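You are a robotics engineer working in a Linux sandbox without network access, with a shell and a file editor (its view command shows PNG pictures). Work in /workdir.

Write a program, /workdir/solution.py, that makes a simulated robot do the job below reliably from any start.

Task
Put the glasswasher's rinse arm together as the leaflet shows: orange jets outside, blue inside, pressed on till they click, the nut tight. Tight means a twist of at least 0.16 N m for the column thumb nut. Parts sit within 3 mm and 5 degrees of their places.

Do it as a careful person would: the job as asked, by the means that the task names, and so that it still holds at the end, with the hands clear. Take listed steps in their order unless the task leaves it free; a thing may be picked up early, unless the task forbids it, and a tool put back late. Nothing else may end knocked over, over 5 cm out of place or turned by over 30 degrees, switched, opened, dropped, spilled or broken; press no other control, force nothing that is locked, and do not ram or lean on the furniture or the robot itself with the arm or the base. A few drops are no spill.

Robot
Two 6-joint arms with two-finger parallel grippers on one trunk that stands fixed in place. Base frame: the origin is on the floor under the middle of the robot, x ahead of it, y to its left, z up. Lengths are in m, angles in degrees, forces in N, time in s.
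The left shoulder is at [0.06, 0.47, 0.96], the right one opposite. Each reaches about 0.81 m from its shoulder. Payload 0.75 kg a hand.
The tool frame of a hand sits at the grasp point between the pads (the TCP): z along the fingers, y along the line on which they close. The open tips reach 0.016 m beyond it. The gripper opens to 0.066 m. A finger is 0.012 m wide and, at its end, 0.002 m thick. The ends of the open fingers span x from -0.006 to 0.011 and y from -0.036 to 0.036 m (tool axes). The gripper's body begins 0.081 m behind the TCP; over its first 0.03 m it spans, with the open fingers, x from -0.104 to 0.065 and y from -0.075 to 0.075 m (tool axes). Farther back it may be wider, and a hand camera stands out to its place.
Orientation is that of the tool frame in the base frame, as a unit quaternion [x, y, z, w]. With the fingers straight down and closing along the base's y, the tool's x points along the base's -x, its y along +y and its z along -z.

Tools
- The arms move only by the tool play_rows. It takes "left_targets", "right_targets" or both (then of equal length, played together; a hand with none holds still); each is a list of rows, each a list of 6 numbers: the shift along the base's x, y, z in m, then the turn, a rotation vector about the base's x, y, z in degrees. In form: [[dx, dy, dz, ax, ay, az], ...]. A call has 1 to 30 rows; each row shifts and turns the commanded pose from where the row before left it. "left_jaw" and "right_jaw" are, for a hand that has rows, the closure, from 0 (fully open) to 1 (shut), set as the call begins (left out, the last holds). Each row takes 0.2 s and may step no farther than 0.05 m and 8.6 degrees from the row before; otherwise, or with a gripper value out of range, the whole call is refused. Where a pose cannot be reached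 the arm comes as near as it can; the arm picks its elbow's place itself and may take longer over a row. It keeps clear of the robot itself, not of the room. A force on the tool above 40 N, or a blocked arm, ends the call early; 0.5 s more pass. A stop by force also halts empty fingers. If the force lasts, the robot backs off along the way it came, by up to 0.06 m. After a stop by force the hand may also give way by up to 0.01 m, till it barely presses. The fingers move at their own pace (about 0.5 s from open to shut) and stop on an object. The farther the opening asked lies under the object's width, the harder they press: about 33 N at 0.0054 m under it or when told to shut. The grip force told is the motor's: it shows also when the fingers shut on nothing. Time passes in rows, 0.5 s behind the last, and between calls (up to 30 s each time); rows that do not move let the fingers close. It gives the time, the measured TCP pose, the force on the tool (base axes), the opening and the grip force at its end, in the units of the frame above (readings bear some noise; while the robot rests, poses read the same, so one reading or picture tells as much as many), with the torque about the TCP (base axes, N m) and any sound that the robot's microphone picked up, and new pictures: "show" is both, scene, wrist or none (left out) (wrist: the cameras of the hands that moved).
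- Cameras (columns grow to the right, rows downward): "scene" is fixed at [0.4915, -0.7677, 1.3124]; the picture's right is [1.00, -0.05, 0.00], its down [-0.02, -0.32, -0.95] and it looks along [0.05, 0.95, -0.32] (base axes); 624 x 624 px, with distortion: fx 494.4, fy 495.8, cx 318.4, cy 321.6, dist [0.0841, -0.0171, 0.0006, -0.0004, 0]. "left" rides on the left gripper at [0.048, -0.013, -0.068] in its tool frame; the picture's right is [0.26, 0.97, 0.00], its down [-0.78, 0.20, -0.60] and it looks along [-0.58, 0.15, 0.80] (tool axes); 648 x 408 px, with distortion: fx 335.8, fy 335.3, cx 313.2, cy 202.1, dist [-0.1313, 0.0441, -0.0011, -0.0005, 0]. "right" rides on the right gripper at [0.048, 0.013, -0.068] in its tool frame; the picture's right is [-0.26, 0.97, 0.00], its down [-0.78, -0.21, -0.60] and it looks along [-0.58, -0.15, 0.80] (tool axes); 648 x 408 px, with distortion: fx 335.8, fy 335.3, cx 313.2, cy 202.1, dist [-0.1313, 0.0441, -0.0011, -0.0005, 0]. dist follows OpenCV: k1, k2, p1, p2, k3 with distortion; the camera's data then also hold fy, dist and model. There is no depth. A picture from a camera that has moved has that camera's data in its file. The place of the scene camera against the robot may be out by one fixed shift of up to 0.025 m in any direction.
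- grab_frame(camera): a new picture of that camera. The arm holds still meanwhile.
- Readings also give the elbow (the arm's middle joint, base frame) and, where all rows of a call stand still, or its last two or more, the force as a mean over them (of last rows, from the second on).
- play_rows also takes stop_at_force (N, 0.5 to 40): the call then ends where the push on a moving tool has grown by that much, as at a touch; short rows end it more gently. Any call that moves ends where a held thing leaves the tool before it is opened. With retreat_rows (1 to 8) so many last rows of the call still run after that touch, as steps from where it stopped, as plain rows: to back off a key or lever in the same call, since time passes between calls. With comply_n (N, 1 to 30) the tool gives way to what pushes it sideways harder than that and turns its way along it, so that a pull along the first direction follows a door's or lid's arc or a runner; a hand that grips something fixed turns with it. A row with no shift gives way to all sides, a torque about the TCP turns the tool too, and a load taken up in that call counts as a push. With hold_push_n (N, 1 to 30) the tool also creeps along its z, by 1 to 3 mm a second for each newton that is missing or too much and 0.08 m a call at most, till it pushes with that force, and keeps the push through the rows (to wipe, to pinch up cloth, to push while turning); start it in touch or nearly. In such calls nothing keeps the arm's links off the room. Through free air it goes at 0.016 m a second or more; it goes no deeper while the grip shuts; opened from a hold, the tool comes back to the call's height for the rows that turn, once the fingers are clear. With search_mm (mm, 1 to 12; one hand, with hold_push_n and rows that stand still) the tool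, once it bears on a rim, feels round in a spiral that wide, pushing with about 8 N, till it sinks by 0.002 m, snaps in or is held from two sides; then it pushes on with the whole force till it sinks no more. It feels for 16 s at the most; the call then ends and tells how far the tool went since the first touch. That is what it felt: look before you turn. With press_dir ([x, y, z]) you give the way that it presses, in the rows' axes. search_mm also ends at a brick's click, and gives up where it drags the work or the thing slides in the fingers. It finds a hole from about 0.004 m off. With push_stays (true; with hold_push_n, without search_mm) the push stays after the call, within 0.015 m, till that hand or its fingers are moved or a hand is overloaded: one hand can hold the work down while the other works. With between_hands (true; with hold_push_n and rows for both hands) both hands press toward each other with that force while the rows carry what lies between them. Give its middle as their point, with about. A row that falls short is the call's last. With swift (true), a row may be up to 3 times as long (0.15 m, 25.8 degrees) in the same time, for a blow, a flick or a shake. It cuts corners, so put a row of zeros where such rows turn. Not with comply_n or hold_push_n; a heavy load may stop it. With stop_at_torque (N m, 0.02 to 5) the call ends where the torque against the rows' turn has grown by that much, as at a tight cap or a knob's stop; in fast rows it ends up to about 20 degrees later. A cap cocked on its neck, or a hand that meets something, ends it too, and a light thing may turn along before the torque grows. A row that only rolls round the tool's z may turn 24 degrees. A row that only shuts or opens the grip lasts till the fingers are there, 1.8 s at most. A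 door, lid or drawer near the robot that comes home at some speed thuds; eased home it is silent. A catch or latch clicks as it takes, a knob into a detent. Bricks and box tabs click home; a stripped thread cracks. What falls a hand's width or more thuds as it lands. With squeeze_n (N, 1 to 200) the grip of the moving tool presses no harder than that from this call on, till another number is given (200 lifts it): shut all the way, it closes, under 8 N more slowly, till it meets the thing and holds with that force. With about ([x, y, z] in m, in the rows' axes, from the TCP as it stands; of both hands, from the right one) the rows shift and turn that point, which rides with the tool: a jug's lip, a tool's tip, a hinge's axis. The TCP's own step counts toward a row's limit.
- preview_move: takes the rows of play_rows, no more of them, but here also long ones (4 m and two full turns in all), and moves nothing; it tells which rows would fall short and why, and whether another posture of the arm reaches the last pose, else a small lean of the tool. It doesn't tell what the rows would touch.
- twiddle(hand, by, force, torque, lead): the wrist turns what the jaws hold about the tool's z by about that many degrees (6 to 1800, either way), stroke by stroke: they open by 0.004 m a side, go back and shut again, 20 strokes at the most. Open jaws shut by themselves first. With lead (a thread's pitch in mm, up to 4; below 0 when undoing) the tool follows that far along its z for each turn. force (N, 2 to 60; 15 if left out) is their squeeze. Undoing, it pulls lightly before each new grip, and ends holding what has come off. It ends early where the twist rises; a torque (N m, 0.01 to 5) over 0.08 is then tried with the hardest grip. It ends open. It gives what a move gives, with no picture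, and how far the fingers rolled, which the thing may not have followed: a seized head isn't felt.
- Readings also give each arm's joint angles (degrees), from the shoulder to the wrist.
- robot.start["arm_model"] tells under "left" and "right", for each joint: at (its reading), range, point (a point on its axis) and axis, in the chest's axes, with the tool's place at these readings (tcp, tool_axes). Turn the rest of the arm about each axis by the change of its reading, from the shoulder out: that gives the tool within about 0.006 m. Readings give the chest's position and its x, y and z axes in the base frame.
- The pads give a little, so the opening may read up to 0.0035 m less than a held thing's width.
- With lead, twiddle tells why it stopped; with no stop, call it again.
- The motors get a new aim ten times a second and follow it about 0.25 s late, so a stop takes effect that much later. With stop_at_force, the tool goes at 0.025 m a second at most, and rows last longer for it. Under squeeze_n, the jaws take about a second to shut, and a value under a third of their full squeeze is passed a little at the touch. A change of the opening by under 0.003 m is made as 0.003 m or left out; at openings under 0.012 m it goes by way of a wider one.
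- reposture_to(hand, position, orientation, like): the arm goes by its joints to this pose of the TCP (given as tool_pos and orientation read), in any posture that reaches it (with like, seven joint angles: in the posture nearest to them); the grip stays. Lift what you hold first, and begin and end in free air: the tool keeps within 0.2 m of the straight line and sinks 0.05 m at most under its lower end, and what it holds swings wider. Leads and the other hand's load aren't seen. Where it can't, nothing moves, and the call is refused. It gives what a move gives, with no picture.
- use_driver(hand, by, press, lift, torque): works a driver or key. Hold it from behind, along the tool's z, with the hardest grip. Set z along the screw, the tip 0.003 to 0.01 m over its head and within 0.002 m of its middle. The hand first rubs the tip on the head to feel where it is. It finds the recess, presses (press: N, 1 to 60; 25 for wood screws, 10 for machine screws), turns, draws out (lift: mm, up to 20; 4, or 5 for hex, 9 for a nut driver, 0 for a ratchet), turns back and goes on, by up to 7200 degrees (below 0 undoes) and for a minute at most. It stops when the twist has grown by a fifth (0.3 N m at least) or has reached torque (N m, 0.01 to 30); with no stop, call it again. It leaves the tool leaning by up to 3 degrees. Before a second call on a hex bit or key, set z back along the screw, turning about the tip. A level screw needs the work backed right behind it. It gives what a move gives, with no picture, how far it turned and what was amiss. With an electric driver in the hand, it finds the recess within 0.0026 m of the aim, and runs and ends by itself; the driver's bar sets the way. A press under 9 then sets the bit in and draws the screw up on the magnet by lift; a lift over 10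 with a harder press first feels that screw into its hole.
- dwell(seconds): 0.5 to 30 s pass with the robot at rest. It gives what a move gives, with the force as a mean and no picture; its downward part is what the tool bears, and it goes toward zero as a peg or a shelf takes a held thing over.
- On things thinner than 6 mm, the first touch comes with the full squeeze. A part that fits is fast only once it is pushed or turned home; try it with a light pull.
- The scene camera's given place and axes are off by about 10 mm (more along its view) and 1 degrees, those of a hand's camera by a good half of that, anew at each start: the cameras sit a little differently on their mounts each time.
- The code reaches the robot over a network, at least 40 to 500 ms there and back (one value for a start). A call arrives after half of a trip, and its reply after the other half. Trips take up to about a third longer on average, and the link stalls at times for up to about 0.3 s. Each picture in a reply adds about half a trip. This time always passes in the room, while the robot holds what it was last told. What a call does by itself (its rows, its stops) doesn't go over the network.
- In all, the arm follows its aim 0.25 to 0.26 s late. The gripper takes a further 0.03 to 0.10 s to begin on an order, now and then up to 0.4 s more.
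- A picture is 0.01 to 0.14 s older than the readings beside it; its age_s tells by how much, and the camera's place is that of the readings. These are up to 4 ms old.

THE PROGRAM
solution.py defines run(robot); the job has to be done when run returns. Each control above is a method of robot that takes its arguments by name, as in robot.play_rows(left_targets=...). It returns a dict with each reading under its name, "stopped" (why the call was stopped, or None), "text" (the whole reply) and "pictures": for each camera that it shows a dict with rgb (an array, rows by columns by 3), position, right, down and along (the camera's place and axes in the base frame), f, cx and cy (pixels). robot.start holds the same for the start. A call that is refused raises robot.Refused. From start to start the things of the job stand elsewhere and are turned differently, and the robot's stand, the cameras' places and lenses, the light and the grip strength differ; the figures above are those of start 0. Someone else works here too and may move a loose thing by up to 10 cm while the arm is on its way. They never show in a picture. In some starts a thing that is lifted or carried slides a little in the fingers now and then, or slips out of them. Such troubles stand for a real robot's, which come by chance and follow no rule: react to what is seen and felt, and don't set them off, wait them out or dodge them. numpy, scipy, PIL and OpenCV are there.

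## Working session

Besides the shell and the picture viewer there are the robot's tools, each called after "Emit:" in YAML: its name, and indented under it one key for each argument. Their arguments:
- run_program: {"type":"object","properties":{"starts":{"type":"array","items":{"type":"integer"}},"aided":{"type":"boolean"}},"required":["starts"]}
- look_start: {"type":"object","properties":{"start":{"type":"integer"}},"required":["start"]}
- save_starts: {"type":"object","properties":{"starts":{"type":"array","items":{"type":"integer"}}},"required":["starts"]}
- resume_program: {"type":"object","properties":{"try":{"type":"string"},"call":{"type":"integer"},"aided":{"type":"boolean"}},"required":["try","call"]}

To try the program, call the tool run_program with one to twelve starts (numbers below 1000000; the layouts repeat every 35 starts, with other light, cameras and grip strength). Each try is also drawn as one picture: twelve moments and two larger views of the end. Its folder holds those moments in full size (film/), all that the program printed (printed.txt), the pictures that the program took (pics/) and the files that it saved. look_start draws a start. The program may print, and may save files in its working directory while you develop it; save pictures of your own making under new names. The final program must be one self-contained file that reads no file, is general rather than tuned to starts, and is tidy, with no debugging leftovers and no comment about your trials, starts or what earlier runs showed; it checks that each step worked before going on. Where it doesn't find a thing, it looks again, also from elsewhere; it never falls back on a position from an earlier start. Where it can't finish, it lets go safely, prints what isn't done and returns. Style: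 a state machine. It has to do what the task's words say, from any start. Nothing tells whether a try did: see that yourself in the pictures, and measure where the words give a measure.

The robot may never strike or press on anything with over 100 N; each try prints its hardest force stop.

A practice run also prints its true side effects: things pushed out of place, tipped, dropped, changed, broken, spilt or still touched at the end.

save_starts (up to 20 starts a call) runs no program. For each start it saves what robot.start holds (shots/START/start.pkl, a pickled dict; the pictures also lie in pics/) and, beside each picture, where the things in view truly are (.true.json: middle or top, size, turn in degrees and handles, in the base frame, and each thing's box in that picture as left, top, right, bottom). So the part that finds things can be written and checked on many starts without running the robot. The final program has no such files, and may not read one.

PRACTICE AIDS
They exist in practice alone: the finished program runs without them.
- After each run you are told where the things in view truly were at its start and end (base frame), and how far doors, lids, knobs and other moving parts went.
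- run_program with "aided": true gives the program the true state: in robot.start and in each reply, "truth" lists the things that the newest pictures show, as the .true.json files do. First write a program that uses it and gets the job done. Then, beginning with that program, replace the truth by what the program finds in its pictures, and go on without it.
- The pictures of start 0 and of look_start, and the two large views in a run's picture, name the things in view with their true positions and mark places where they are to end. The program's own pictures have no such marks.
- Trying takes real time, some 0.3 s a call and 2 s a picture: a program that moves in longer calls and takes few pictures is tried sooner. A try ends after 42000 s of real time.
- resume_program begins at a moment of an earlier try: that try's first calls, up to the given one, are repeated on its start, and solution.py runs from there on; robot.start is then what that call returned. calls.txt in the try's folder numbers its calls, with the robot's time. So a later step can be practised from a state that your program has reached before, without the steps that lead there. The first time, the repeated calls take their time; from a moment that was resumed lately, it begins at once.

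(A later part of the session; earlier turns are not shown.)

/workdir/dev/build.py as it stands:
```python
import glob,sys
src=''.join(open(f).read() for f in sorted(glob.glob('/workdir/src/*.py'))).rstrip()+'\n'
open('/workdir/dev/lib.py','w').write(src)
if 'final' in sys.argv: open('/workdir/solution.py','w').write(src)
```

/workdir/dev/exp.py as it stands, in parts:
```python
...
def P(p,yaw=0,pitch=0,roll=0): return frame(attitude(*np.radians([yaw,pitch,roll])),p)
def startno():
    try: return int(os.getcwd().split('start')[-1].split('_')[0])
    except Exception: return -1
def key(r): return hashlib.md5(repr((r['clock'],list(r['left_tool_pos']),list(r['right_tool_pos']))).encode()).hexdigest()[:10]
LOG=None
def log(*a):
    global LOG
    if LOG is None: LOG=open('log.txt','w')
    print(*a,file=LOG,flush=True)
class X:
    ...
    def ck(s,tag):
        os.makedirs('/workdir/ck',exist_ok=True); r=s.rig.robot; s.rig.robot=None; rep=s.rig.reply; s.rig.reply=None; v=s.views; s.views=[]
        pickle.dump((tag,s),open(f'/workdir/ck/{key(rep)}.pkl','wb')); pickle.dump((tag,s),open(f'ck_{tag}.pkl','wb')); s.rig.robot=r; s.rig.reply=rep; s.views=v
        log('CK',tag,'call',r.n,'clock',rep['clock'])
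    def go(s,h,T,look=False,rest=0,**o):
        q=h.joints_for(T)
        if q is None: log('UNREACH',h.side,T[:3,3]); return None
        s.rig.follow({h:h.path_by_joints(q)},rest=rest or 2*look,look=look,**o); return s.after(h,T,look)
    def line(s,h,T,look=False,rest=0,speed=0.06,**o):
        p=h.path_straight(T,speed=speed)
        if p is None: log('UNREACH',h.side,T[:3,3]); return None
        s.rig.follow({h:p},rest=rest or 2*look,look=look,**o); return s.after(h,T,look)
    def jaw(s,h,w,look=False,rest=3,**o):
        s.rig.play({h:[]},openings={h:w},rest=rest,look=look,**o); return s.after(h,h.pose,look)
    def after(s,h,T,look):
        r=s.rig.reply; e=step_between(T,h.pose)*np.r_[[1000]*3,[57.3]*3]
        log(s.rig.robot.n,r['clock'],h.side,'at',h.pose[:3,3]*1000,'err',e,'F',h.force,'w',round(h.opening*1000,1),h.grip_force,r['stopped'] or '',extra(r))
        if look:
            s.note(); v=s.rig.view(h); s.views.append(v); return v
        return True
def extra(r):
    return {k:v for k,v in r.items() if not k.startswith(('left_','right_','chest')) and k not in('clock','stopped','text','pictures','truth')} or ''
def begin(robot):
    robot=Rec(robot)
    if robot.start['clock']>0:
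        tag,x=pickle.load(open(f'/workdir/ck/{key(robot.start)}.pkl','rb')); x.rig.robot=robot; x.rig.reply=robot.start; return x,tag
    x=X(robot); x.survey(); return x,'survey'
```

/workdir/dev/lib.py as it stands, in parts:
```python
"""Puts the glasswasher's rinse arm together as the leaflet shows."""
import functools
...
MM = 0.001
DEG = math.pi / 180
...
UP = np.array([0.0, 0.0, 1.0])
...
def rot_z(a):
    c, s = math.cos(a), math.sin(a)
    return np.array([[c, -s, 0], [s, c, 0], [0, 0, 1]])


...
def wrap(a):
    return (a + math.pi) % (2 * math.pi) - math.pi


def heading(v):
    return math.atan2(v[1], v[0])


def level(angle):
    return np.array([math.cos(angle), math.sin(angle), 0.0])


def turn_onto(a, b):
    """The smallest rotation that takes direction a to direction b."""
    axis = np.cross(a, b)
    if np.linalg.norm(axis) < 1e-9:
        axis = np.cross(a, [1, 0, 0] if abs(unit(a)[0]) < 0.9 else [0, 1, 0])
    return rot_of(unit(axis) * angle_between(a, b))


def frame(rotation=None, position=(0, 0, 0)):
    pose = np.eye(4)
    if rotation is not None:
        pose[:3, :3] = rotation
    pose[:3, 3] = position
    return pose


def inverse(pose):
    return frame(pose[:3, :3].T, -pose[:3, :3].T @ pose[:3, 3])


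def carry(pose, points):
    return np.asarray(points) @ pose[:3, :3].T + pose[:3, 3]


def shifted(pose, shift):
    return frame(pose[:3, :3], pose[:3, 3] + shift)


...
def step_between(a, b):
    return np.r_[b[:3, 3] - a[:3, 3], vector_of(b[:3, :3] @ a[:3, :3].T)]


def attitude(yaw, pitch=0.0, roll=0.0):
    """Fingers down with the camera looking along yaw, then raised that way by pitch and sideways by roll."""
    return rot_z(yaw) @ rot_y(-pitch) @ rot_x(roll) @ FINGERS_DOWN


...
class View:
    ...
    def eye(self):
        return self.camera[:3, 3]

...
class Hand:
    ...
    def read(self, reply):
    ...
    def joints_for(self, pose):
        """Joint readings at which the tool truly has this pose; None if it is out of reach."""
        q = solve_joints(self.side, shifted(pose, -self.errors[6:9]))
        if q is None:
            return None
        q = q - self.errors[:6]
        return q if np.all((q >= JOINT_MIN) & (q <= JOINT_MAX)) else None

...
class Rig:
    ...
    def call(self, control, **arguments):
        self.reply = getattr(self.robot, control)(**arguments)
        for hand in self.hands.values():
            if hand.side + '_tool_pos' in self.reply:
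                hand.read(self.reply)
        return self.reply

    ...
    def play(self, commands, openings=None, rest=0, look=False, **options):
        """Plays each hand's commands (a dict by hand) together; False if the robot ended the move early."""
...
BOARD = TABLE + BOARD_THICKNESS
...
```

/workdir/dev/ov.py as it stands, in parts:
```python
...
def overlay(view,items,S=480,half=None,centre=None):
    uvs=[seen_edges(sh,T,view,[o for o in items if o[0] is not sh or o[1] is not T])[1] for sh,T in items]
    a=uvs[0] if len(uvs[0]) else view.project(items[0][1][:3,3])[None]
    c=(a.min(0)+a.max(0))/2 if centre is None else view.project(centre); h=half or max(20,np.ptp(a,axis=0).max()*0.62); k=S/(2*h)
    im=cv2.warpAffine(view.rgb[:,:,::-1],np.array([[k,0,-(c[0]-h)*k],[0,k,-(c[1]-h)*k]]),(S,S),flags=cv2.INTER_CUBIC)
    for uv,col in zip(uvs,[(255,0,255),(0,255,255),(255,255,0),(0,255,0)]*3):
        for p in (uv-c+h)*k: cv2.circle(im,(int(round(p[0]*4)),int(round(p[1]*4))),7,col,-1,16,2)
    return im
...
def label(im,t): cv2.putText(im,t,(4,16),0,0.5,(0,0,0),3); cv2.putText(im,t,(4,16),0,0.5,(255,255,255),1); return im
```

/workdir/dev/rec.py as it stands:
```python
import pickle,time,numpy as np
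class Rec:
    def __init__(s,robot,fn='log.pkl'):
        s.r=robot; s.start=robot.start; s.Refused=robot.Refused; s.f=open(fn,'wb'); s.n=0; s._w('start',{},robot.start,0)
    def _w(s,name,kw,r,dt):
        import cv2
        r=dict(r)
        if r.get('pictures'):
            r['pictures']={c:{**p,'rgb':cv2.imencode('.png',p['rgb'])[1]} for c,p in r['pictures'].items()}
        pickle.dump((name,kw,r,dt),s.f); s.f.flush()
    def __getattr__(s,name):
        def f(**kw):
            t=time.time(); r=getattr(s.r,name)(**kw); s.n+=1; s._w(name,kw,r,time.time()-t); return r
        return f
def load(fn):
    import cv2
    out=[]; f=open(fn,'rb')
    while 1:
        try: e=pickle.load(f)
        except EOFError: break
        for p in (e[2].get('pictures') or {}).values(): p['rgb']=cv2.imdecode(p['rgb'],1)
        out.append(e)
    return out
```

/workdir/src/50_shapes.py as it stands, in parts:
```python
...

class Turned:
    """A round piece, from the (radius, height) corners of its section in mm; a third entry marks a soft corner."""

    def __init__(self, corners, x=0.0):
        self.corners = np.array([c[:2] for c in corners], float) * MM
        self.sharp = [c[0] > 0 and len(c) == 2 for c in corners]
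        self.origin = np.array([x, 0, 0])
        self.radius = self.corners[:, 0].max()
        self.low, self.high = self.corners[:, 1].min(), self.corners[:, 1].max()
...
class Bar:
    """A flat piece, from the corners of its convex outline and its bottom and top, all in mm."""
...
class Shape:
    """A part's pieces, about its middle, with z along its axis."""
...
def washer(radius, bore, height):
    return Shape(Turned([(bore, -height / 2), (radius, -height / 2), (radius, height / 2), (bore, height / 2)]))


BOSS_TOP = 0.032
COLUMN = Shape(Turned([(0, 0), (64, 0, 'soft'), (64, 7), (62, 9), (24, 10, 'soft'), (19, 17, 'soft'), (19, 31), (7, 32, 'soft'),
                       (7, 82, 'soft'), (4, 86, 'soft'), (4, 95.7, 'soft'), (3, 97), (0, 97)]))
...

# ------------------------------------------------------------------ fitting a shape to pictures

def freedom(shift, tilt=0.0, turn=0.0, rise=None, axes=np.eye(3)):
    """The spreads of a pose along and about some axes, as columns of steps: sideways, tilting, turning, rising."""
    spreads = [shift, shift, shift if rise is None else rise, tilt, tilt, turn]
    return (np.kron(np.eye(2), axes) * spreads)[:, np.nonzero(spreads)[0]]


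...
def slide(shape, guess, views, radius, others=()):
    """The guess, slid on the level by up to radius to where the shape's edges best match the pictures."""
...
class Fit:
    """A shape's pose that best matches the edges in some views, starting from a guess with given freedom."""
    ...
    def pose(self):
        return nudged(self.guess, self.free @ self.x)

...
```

View /workdir/dev/m.png

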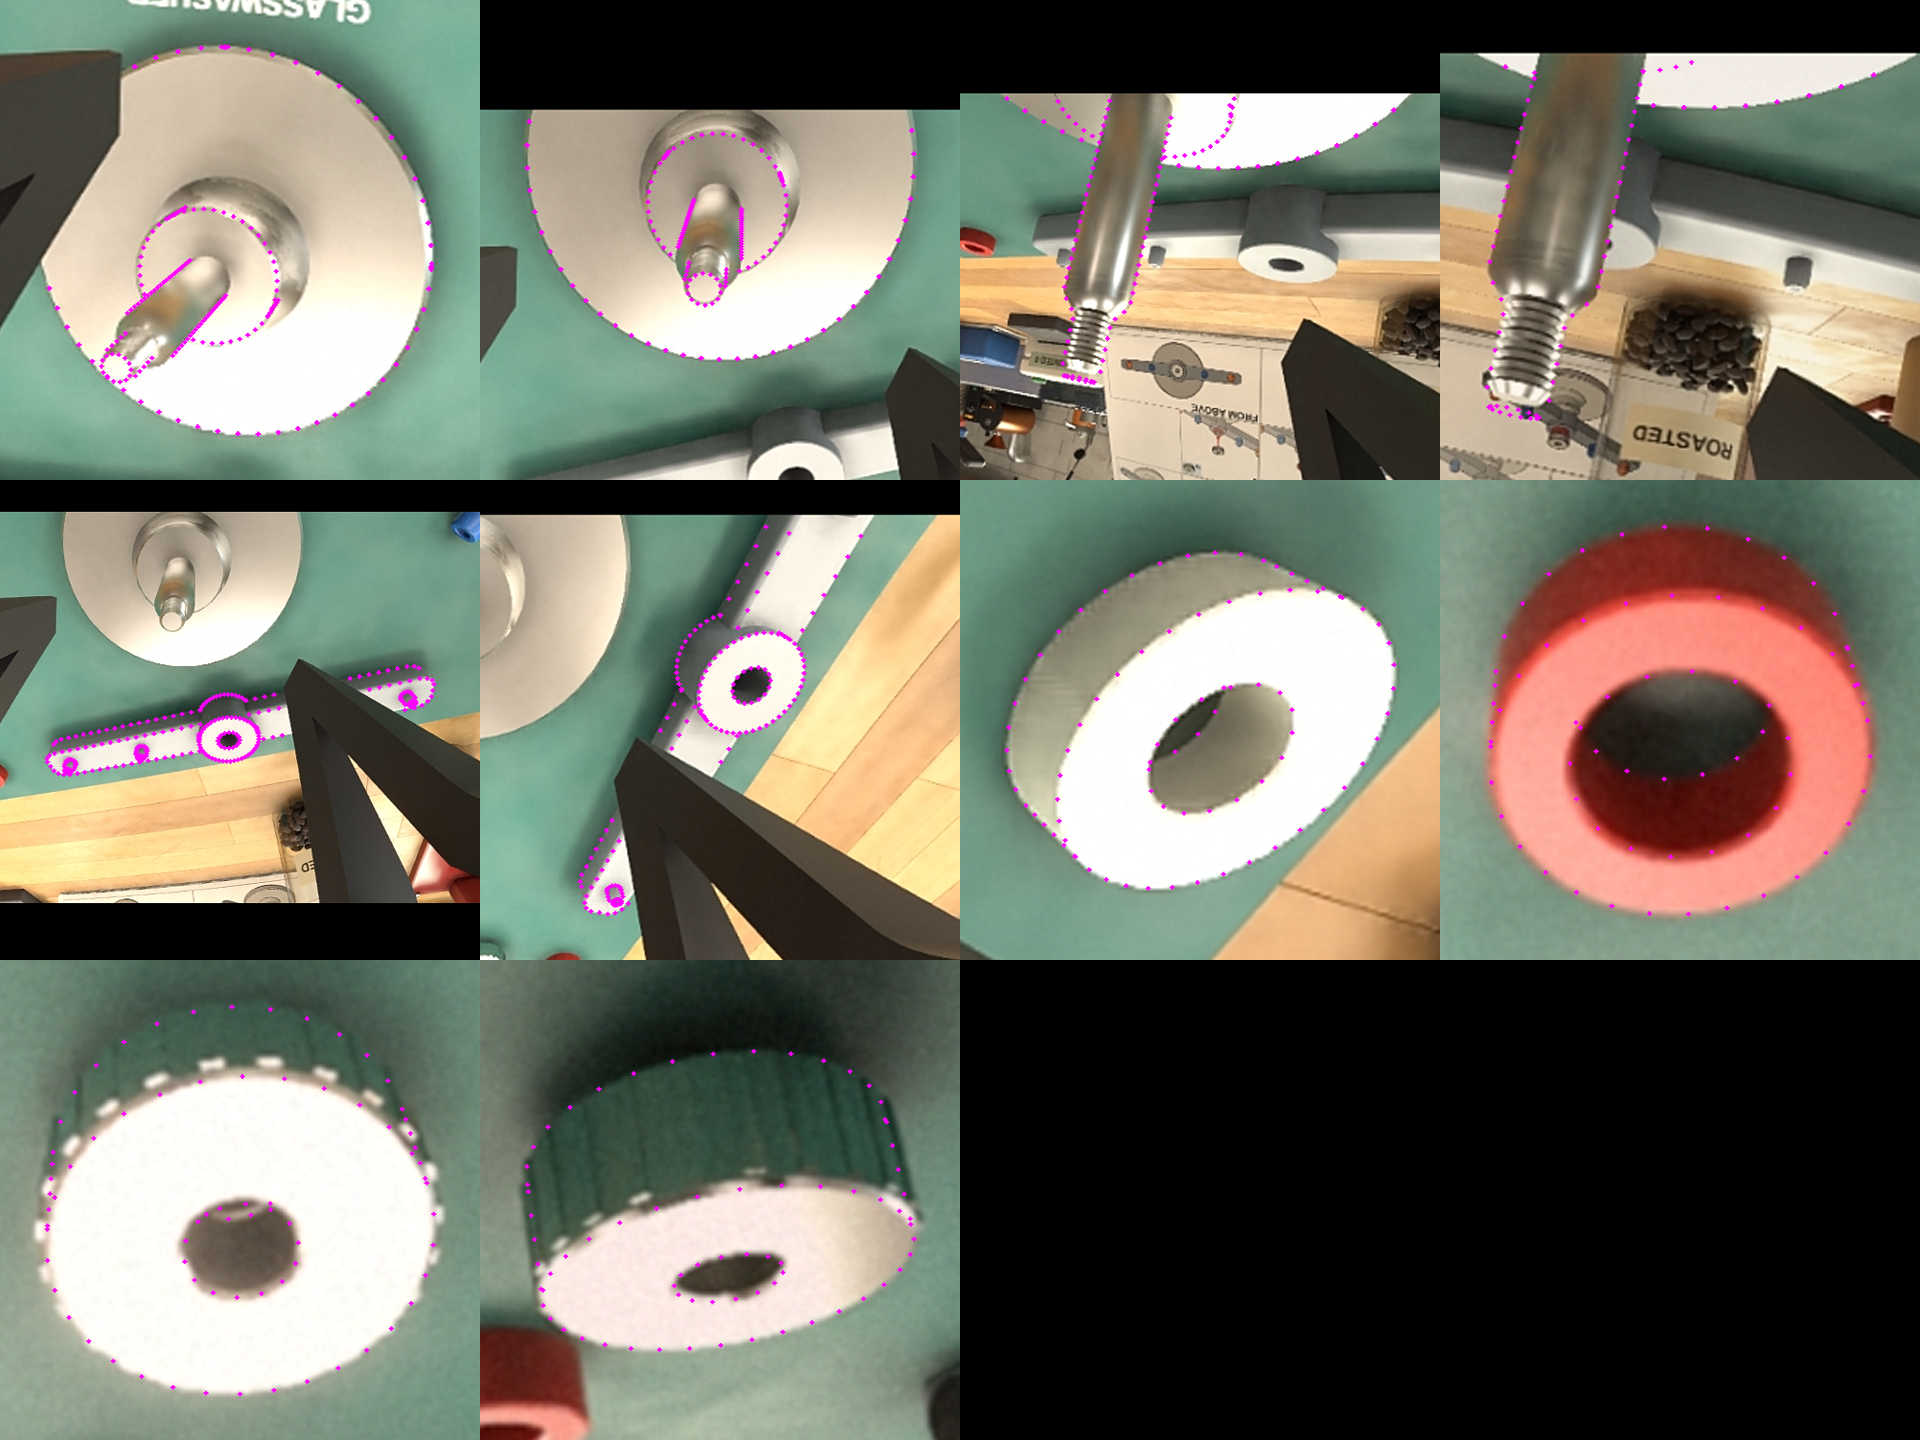

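```bash
cd /workdir && python - <<'E'
s=open('src/50_shapes.py').read()
a=s.index('BOSS_TOP = '); b=s.index('# ------------------------------------------------------------------ fitting a shape')
s=s[:a]+'''COLUMN = Shape(Turned([(0, 0), (64, 0, SOFT), (63.7, 11), (24, 11.3, SOFT), (20, 18, SOFT), (20, 34.3), (7, 34.3, SOFT),
                       (7, 80.5, SOFT), (4, 84.4, SOFT), (4, 95.8, SOFT), (3.1, 97), (0, 97)]))
RING = washer(17, 7.45, 11.4)
COLLAR = washer(12.9, 7.5, 9.7)
NUT = Shape(Turned([(4.3, -7.5, SOFT), (10, -7.5, SOFT), (10, -3.4, SOFT), (14.8, -3.4), (14.8, 7.5), (4.3, 7.5)]))
JET = Shape(Turned([(0, 0), (4, 0, SOFT), (4.2, -10), (7.9, -10), (8, 5, SOFT), (4.5, 10), (0, 10)]))
SPIGOTS = (-0.127, -0.066, 0.066, 0.127)
ARM = Shape(Turned([(7.5, 0, SOFT), (21, 0), (21, 26.5), (7.5, 26.5)]),
            Bar([(-145, -7), (-138, -13), (138, -13), (145, -7), (145, 7), (138, 13), (-138, 13), (-145, 7)], 1, 18),
            *(Turned([(0, 18), (3.85, 18), (3.85, 25.3, SOFT), (2.4, 27), (0, 27)], x) for x in SPIGOTS))


'''+s[b:]
s=s.replace("class Turned:","SOFT = 'soft'\n\n\nclass Turned:",1)
open('src/50_shapes.py','w').write(s)
s=open('dev/exp.py').read()
s=s.replace("if not k.startswith(('left_','right_','chest'))","if not k.startswith(('left','right','chest'))")
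s=s.replace("def extra(r):",'''    def tr(s,*names):
        for t in s.rig.reply.get('truth',[]) or []:
            if any(n in t['name'] for n in names): log('     TRUTH',t['name'],t['centre'],t['yaw'],t['tilt'],t['foot_top_z'])
    def tpose(s,name,dz=0):
        t=s.truth[name]; return frame(rot_z(t['yaw']*DEG),np.array(t['centre'])+[0,0,dz])
    def fit(s,sh,guess,v,free,search=0.012,others=(),tag=''):
        import ov
        g=slide(sh,guess,[v],search,others) if search else guess
        f=Fit(sh,g,free,[v],others,reaches=(6,4,3,3) if search else (12,8,5,3,3)); log('     fit',tag,f.pose[:3,3]*1000,f.pose[:3,2]*57.3,round(f.score,2),f.count,f.doubt*np.r_[[1000]*3,[57.3]*3])
        cv2.imwrite(f'fit{s.rig.robot.n:03d}{tag}.png',ov.label(ov.overlay(v,[(sh,f.pose)]+list(others)),f'{s.rig.robot.n}{tag}')); return f.pose
    def held(s,h,sh,rel,v,tag='held'):
        fr=np.kron(np.eye(2),v.tool[:3,:3])*[.002,.0005,.002,.02,.06,.02]
        T=s.fit(sh,v.tool@rel,v,fr,0,tag=tag); r=inverse(v.tool)@T; log('     in hand',r[:3,3]*1000,r[:3,2]*57.3,'change',step_between(rel,r)*np.r_[[1000]*3,[57.3]*3]); return r
    def settle(s,h,T,tol=0.001,n=4,point=np.zeros(3),**o):
        for i in range(n):
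            e=carry(h.pose,point)-carry(T,point)
            if np.hypot(*e[:2])<tol and abs(e[2])<2*tol: break
            q=h.joints_for(T); h.rig.play({h:[h.command+0.9*(q-h.q)]},rest=1); s.after(h,T,False)
    def txt(s): log('     TEXT',[l for l in s.rig.reply['text'].split('\\n') if not l.startswith(('left','right','chest','clock'))])
def grasp(T,yaw,pitch,off):
    """tool pose with the point T[:3,3] at tool offset off (mm)"""
    M=P(T,yaw,pitch); return shifted(M,-M[:3,:3]@(np.array(off)*MM))
def extra(r):''')
open('dev/exp.py','w').write(s)
E
python dev/build.py
cat > solution.py <<'E'
import sys; sys.path.insert(0,'/workdir/dev')
from exp import *
def run(robot):
    x,tag=begin(robot); rig=x.rig; L,R=x.L,x.R; robot=rig.robot
    # column
    C=x.tpose('rinse column'); C[2,3]=BOARD
    v=x.go(L,P(C[:3,3]+[0,0,0.14],-40,5),look=True); C=x.fit(COLUMN,C,v,freedom(0.004,rise=0.002),tag='col')
    G=grasp(C[:3,3]+[0,0,0.062],-40,10,[3,0,4])
    x.jaw(L,0.04); x.line(L,G); x.settle(L,G); x.jaw(L,0,look=True,rest=5); rig.call('dwell',seconds=1); x.after(L,G,False)
    x.line(L,shifted(G,[0,0,0.03]),look=True,speed=0.03); x.tr('column'); rig.call('dwell',seconds=2); x.after(L,G,False)
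    d=np.array([-0.01,-0.06,0])*0+[-0.005,0.055,0]
    x.line(L,shifted(G,d+[0,0,0.03]),look=True,speed=0.04); x.tr('column')
    x.line(L,shifted(G,d+[0,0,0.0]),look=True,speed=0.03); x.tr('column'); x.jaw(L,0.04,look=True); x.tr('column')
    x.line(L,shifted(G,d+[0,0,0.07])); v=x.jaw(L,0.066,look=True); C=x.fit(COLUMN,shifted(C,d),v,freedom(0.004,rise=0.002),tag='col'); x.tr('column'); x.C=C; x.ck('col')
    # ring
    T=x.tpose('bearing ring'); x.go(L,P(T[:3,3]+[0,0,0.12],-20,0),look=True); T=x.tpose('bearing ring')
    v=x.line(L,P(T[:3,3]+[0,0,0.05],-20,0),look=True); T=x.tpose('bearing ring'); T=x.fit(RING,T,v,freedom(0.004,rise=0.002),tag='ring')
    G=grasp(T[:3,3],-20,0,[3.4,0,12.5]); x.jaw(L,0.05); x.line(L,shifted(G,[0,0,0.006])); x.settle(L,shifted(G,[0,0,0.006])); x.line(L,G,speed=0.02); x.settle(L,G)
    rel=inverse(L.pose)@T; rel[1,3]=0; v=x.jaw(L,0,look=True,rest=5); rel=x.held(L,RING,rel,v)
    v=x.line(L,shifted(G,[0,0,0.12]),look=True); rel=x.held(L,RING,rel,v)
    def put(rel,sh,yaw,C,top,seat,others,R0=None):
        def tool(z,dx=0):
            Rw=rot_z(yaw*DEG)@R0; Rw=turn_onto(Rw@rel[:3,2],UP)@Rw; M=frame(Rw); return frame(Rw,C[:3,3]+[0,0,z]+dx*level(yaw*DEG)-Rw@rel[:3,3])
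        v=x.go(L,tool(top+0.025,0.025),look=True); rel=x.held(L,sh,rel,v); C=x.fit(COLUMN,C,v,freedom(0.004,rise=0.002),others=[(sh,v.tool@rel)]+others,tag='col')
        x.line(L,tool(top+0.008)); x.settle(L,tool(top+0.008),0.0008)
        v=x.line(L,tool(top-0.008),look=True,speed=0.02); x.settle(L,tool(top-0.008),0.0008)
        for z in np.linspace(top-0.02,seat+0.002,3):
            v=x.line(L,tool(z),look=True,speed=0.02); rel2=x.held(L,sh,rel,v); x.tr('ring','arm','column')
        x.jaw(L,L.opening+0.012,look=True); x.tr('ring','arm','column'); x.line(L,shifted(L.pose,[0,0,0.09]),look=True); x.tr('ring','arm','column'); return C
    C=put(rel,RING,-35,C,0.097+0.006,0.034+0.006,[],attitude(0)); x.C=C; x.ck('ring')
    # arm
    A=x.tpose('rinse arm'); A[2,3]=BOARD; yaw=math.degrees(wrap(heading(A[:3,0])*2+math.pi)/2)
    x.jaw(L,0.066); v=x.go(L,P(A[:3,3]+[0,0,0.08],yaw,20),look=True); A=x.tpose('rinse arm'); A[2,3]=BOARD; A=x.fit(ARM,A,v,freedom(0.004,rise=0.002,turn=0.03),tag='arm')
    yaw=math.degrees(heading(A[:3,0]*-np.sign(A[1,0])))
    G=grasp(A[:3,3]+[0,0,0.016],yaw,10,[3.4,0,8]); log(yaw,G)
    x.go(L,shifted(G,[0,0,0.04])); x.line(L,G); x.settle(L,G); rel=inverse(L.pose)@A; rel[1,3]=0; v=x.jaw(L,0,look=True,rest=5); rel=x.held(L,ARM,rel,v)
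    v=x.line(L,shifted(G,[-0.02,0,0.05]),look=True); rel=x.held(L,ARM,rel,v); x.tr('arm');  x.line(L,shifted(G,[-0.08,0,0.115]))
    C=put(rel,ARM,yaw,C,0.097,0.046,[(RING,shifted(C,[0,0,0.04]))],attitude(0,10*DEG)); x.C=C; x.ck('arm')
E
```

```text
(no output)
```

Emit:
resume_program:
  try: "runs/006_start3"
  call: 8
  aided: true

```text
start 3: the program crashed; ended at 23 s after 0 calls; force stops 0; side effects: none; picture: runs/007_start3/film.png
truly, at the start (base frame, m): rinse column middle [0.43, 0.14, 0.96], turned -90.0 degrees; bearing ring middle [0.427, 0.394, 0.918], turned 165.0 degrees; rinse arm middle [0.556, 0.161, 0.925], turned -84.0 degrees; thrust collar middle [0.344, -0.026, 0.917], turned 143.0 degrees; rinse jet middle [0.379, -0.131, 0.92], turned -96.0 degrees; rinse jet middle [0.501, -0.174, 0.908], turned -166.0 degrees; column thumb nut middle [0.449, -0.207, 0.907], turned 30.0 degrees; rinse parts board middle [0.47, 0.14, 0.909], turned -90.0 degrees
truly, at the end (base frame, m): rinse column middle [0.43, 0.14, 0.96], turned -90.0 degrees; bearing ring middle [0.427, 0.394, 0.918], turned 165.0 degrees; rinse arm middle [0.556, 0.161, 0.925], turned -84.0 degrees; thrust collar middle [0.344, -0.026, 0.917], turned 143.0 degrees; rinse jet middle [0.417, 0.255, 0.92], turned -15.0 degrees; rinse jet middle [0.501, -0.174, 0.908], turned -166.0 degrees; rinse jet middle [0.433, 0.347, 0.92], turned 175.0 degrees; column thumb nut middle [0.449, -0.207, 0.907], turned 30.0 degrees; rinse parts board middle [0.47, 0.14, 0.909], turned -90.0 degrees; roasted bean jar middle [0.71, 0.2, 0.95], turned -90.0 degrees; cup of grounds middle [0.67, 0.33, 0.933], turned -90.0 degrees; bench brush middle [0.55,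 0.52, 0.907], turned -82.0 degrees
truly, parts that move: label printer cover turns from 0 (shut) to 95 (open) degrees: -0 at the start, -0 to -0 on the way, -0 at the end
Traceback (most recent call last):
  File "solution.py", line 4, in run
    x,tag=begin(robot); rig=x.rig; L,R=x.L,x.R; robot=rig.robot
          ~~~~~^^^^^^^
  File "/workdir/dev/exp.py", line 88, in begin
    tag,x=pickle.load(open(f'/workdir/ck/{key(robot.start)}.pkl','rb')); x.rig.robot=robot; x.rig.reply=robot.start; return x,tag
                      ~~~~^^^^^^^^^^^^^^^^^^^^^^^^^^^^^^^^^^^^^^^^^^^^
FileNotFoundError: [Errno 2] No such file or directory: '/workdir/ck/558c6922b8.pkl'
```

```bash
cd /workdir && python - <<'E'
import sys; sys.path.insert(0,'dev')
from rec import load
a=load('runs/007_start3/log.pkl')[0][2]; print(a['text'][:900]); b=load('runs/006_start3/log.pkl')[8][2]; print(b['text'][:900])
E
head -12 runs/006_start3/calls.txt | cut -c1-150; ls runs/007_start3
```

```text
clock: 23.1
left_tool_pos: [0.3818, 0.1422, 1.0698]
left_orientation: [0.076, 0.988, -0.03, -0.131]
left_force: [-16.0, 12.8, -8.7]
left_mean force: [-14.78, 12.4, -9.06]
left_moment: [-0.09, -0.3, 0.07]
left_gripper_width: 0.066
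left_gripper_force: 0.2
left_joint angles: [40.5, 29.9, 0.0, 46.2, 12.7, 113.7, 35.7]
left_elbow: [0.2131, 0.3391, 1.19]
right_tool_pos: [0.3598, -0.3, 1.0714]
right_orientation: [-0.158, 0.976, 0.109, -0.105]
right_force: [13.1, 5.3, 4.2]
right_mean force: [12.77, 4.96, 5.09]
right_moment: [-0.18, 0.2, 0.07]
right_gripper_width: 0.066
right_gripper_force: 0.1
right_joint angles: [21.1, 2.5, 0.0, 86.5, 15.0, 100.1, 4.0]
right_elbow: [0.1279, -0.4439, 1.2571]
left joints allow a turn about the tool's z of: [210.0, -140.0]
right joints allow a turn about the tool's z of: [170.0, -170.0]
chest position: [0.0001, 0.0001, 0.96]
chest axes: [[1.0, 0.0, 0.0], [0.0, 1.0
clock: 23.1
left_tool_pos: [0.3819, 0.1425, 1.0698]
left_orientation: [0.076, 0.988, -0.03, -0.131]
left_force: [-14.9, 13.0, -9.1]
left_mean force: [-14.64, 12.32, -9.08]
left_moment: [-0.1, -0.31, 0.11]
left_gripper_width: 0.066
left_gripper_force: 0.1
left_joint angles: [40.5, 29.9, 0.0, 46.2, 12.7, 113.7, 35.7]
left_elbow: [0.2131, 0.339, 1.1899]
right_tool_pos: [0.3599, -0.2998, 1.0716]
right_orientation: [-0.158, 0.976, 0.109, -0.105]
right_force: [12.3, 5.3, 3.8]
right_mean force: [12.41, 5.29, 4.81]
right_moment: [-0.22, 0.14, 0.11]
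right_gripper_width: 0.066
right_gripper_force: 0.0
right_joint angles: [21.1, 2.5, 0.0, 86.5, 15.0, 100.1, 4.0]
right_elbow: [0.1279, -0.444, 1.2571]
left joints allow a turn about the tool's z of: [210.0, -140.0]
right joints allow a turn about the tool's z of: [170.0, -170.0]
chest position: [0.0001, 0.0001, 0.96]
chest axes: [[1.0, 0.0, 0.0], [0.0
1 3.3 s play_rows
2 5.6 s play_rows
3 7.9 s play_rows
4 11.8 s play_rows
5 13.9 s play_rows
6 17.7 s play_rows
7 20.2 s play_rows
8 23.1 s play_rows
9 37.8 s play_rows
10 38.6 s play_rows
11 39.4 s play_rows
12 40.2 s play_rows
calls.txt
film
film.png
log.pkl
pics
printed.txt
solution.py
```

```bash
cd /workdir && python - <<'E'
s=open('dev/exp.py').read()
s=s.replace('''def key(r): return hashlib.md5(repr((r['clock'],list(r['left_tool_pos']),list(r['right_tool_pos']))).encode()).hexdigest()[:10]''','''def key(r): return f"{startno()}_{r['clock']}"
def find_ck(r):
    fs=glob.glob(f'/workdir/ck/{startno()}_*.pkl'); return min(fs,key=lambda f:abs(float(f[:-4].split('_')[-1])-r['clock']))''')
s=s.replace("pickle.load(open(f'/workdir/ck/{key(robot.start)}.pkl','rb'))","pickle.load(open(find_ck(robot.start),'rb'))")
open('dev/exp.py','w').write(s)
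E
rm ck/*; cp runs/006_start3/ck_survey.pkl ck/3_23.1.pkl; cp runs/006_start5/ck_survey.pkl ck/5_26.2.pkl
```

```text
(no output)
```

Emit:
resume_program:
  try: "runs/006_start3"
  call: 8
  aided: true

```text
start 3: the program ran to its end; ended at 122 s after 59 calls; force stops 1, the hardest at 40 N; side effects: none; picture: runs/008_start3/film.png
truly, at the start (base frame, m): rinse column middle [0.43, 0.14, 0.96], turned -90.0 degrees; bearing ring middle [0.427, 0.394, 0.918], turned 165.0 degrees; rinse arm middle [0.556, 0.161, 0.925], turned -84.0 degrees; thrust collar middle [0.344, -0.026, 0.917], turned 143.0 degrees; rinse jet middle [0.379, -0.131, 0.92], turned -96.0 degrees; rinse jet middle [0.501, -0.174, 0.908], turned -166.0 degrees; column thumb nut middle [0.449, -0.207, 0.907], turned 30.0 degrees; rinse parts board middle [0.47, 0.14, 0.909], turned -90.0 degrees
truly, at the end (base frame, m): rinse column middle [0.413, 0.173, 0.96], turned -91.0 degrees; rinse arm middle [0.414, 0.174, 0.973], turned -84.0 degrees; thrust collar middle [0.344, -0.026, 0.917], turned 143.0 degrees; rinse jet middle [0.379, -0.131, 0.92], turned -96.0 degrees; rinse jet middle [0.501, -0.174, 0.908], turned -166.0 degrees; column thumb nut middle [0.449, -0.207, 0.907], turned 30.0 degrees; rinse parts board middle [0.47, 0.14, 0.909], turned -90.0 degrees; roasted bean jar middle [0.71, 0.2, 0.95], turned -90.0 degrees; cup of grounds middle [0.67, 0.33, 0.933], turned -90.0 degrees; bench brush middle [0.55, 0.52, 0.907], turned -82.0 degrees; teal t-shirt middle [0.398, 0.584, 0.932], its own corners (two of the hem, then the upper outer ends) [[0.319, 0.579, 0.901], [0.391, 0.589, 0.901], [0.448, 0.486, 0.901], [0.343, 0.661, 0.901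]], the middle of its top edge [0.482, 0.562, 0.905], 20% lying open
```

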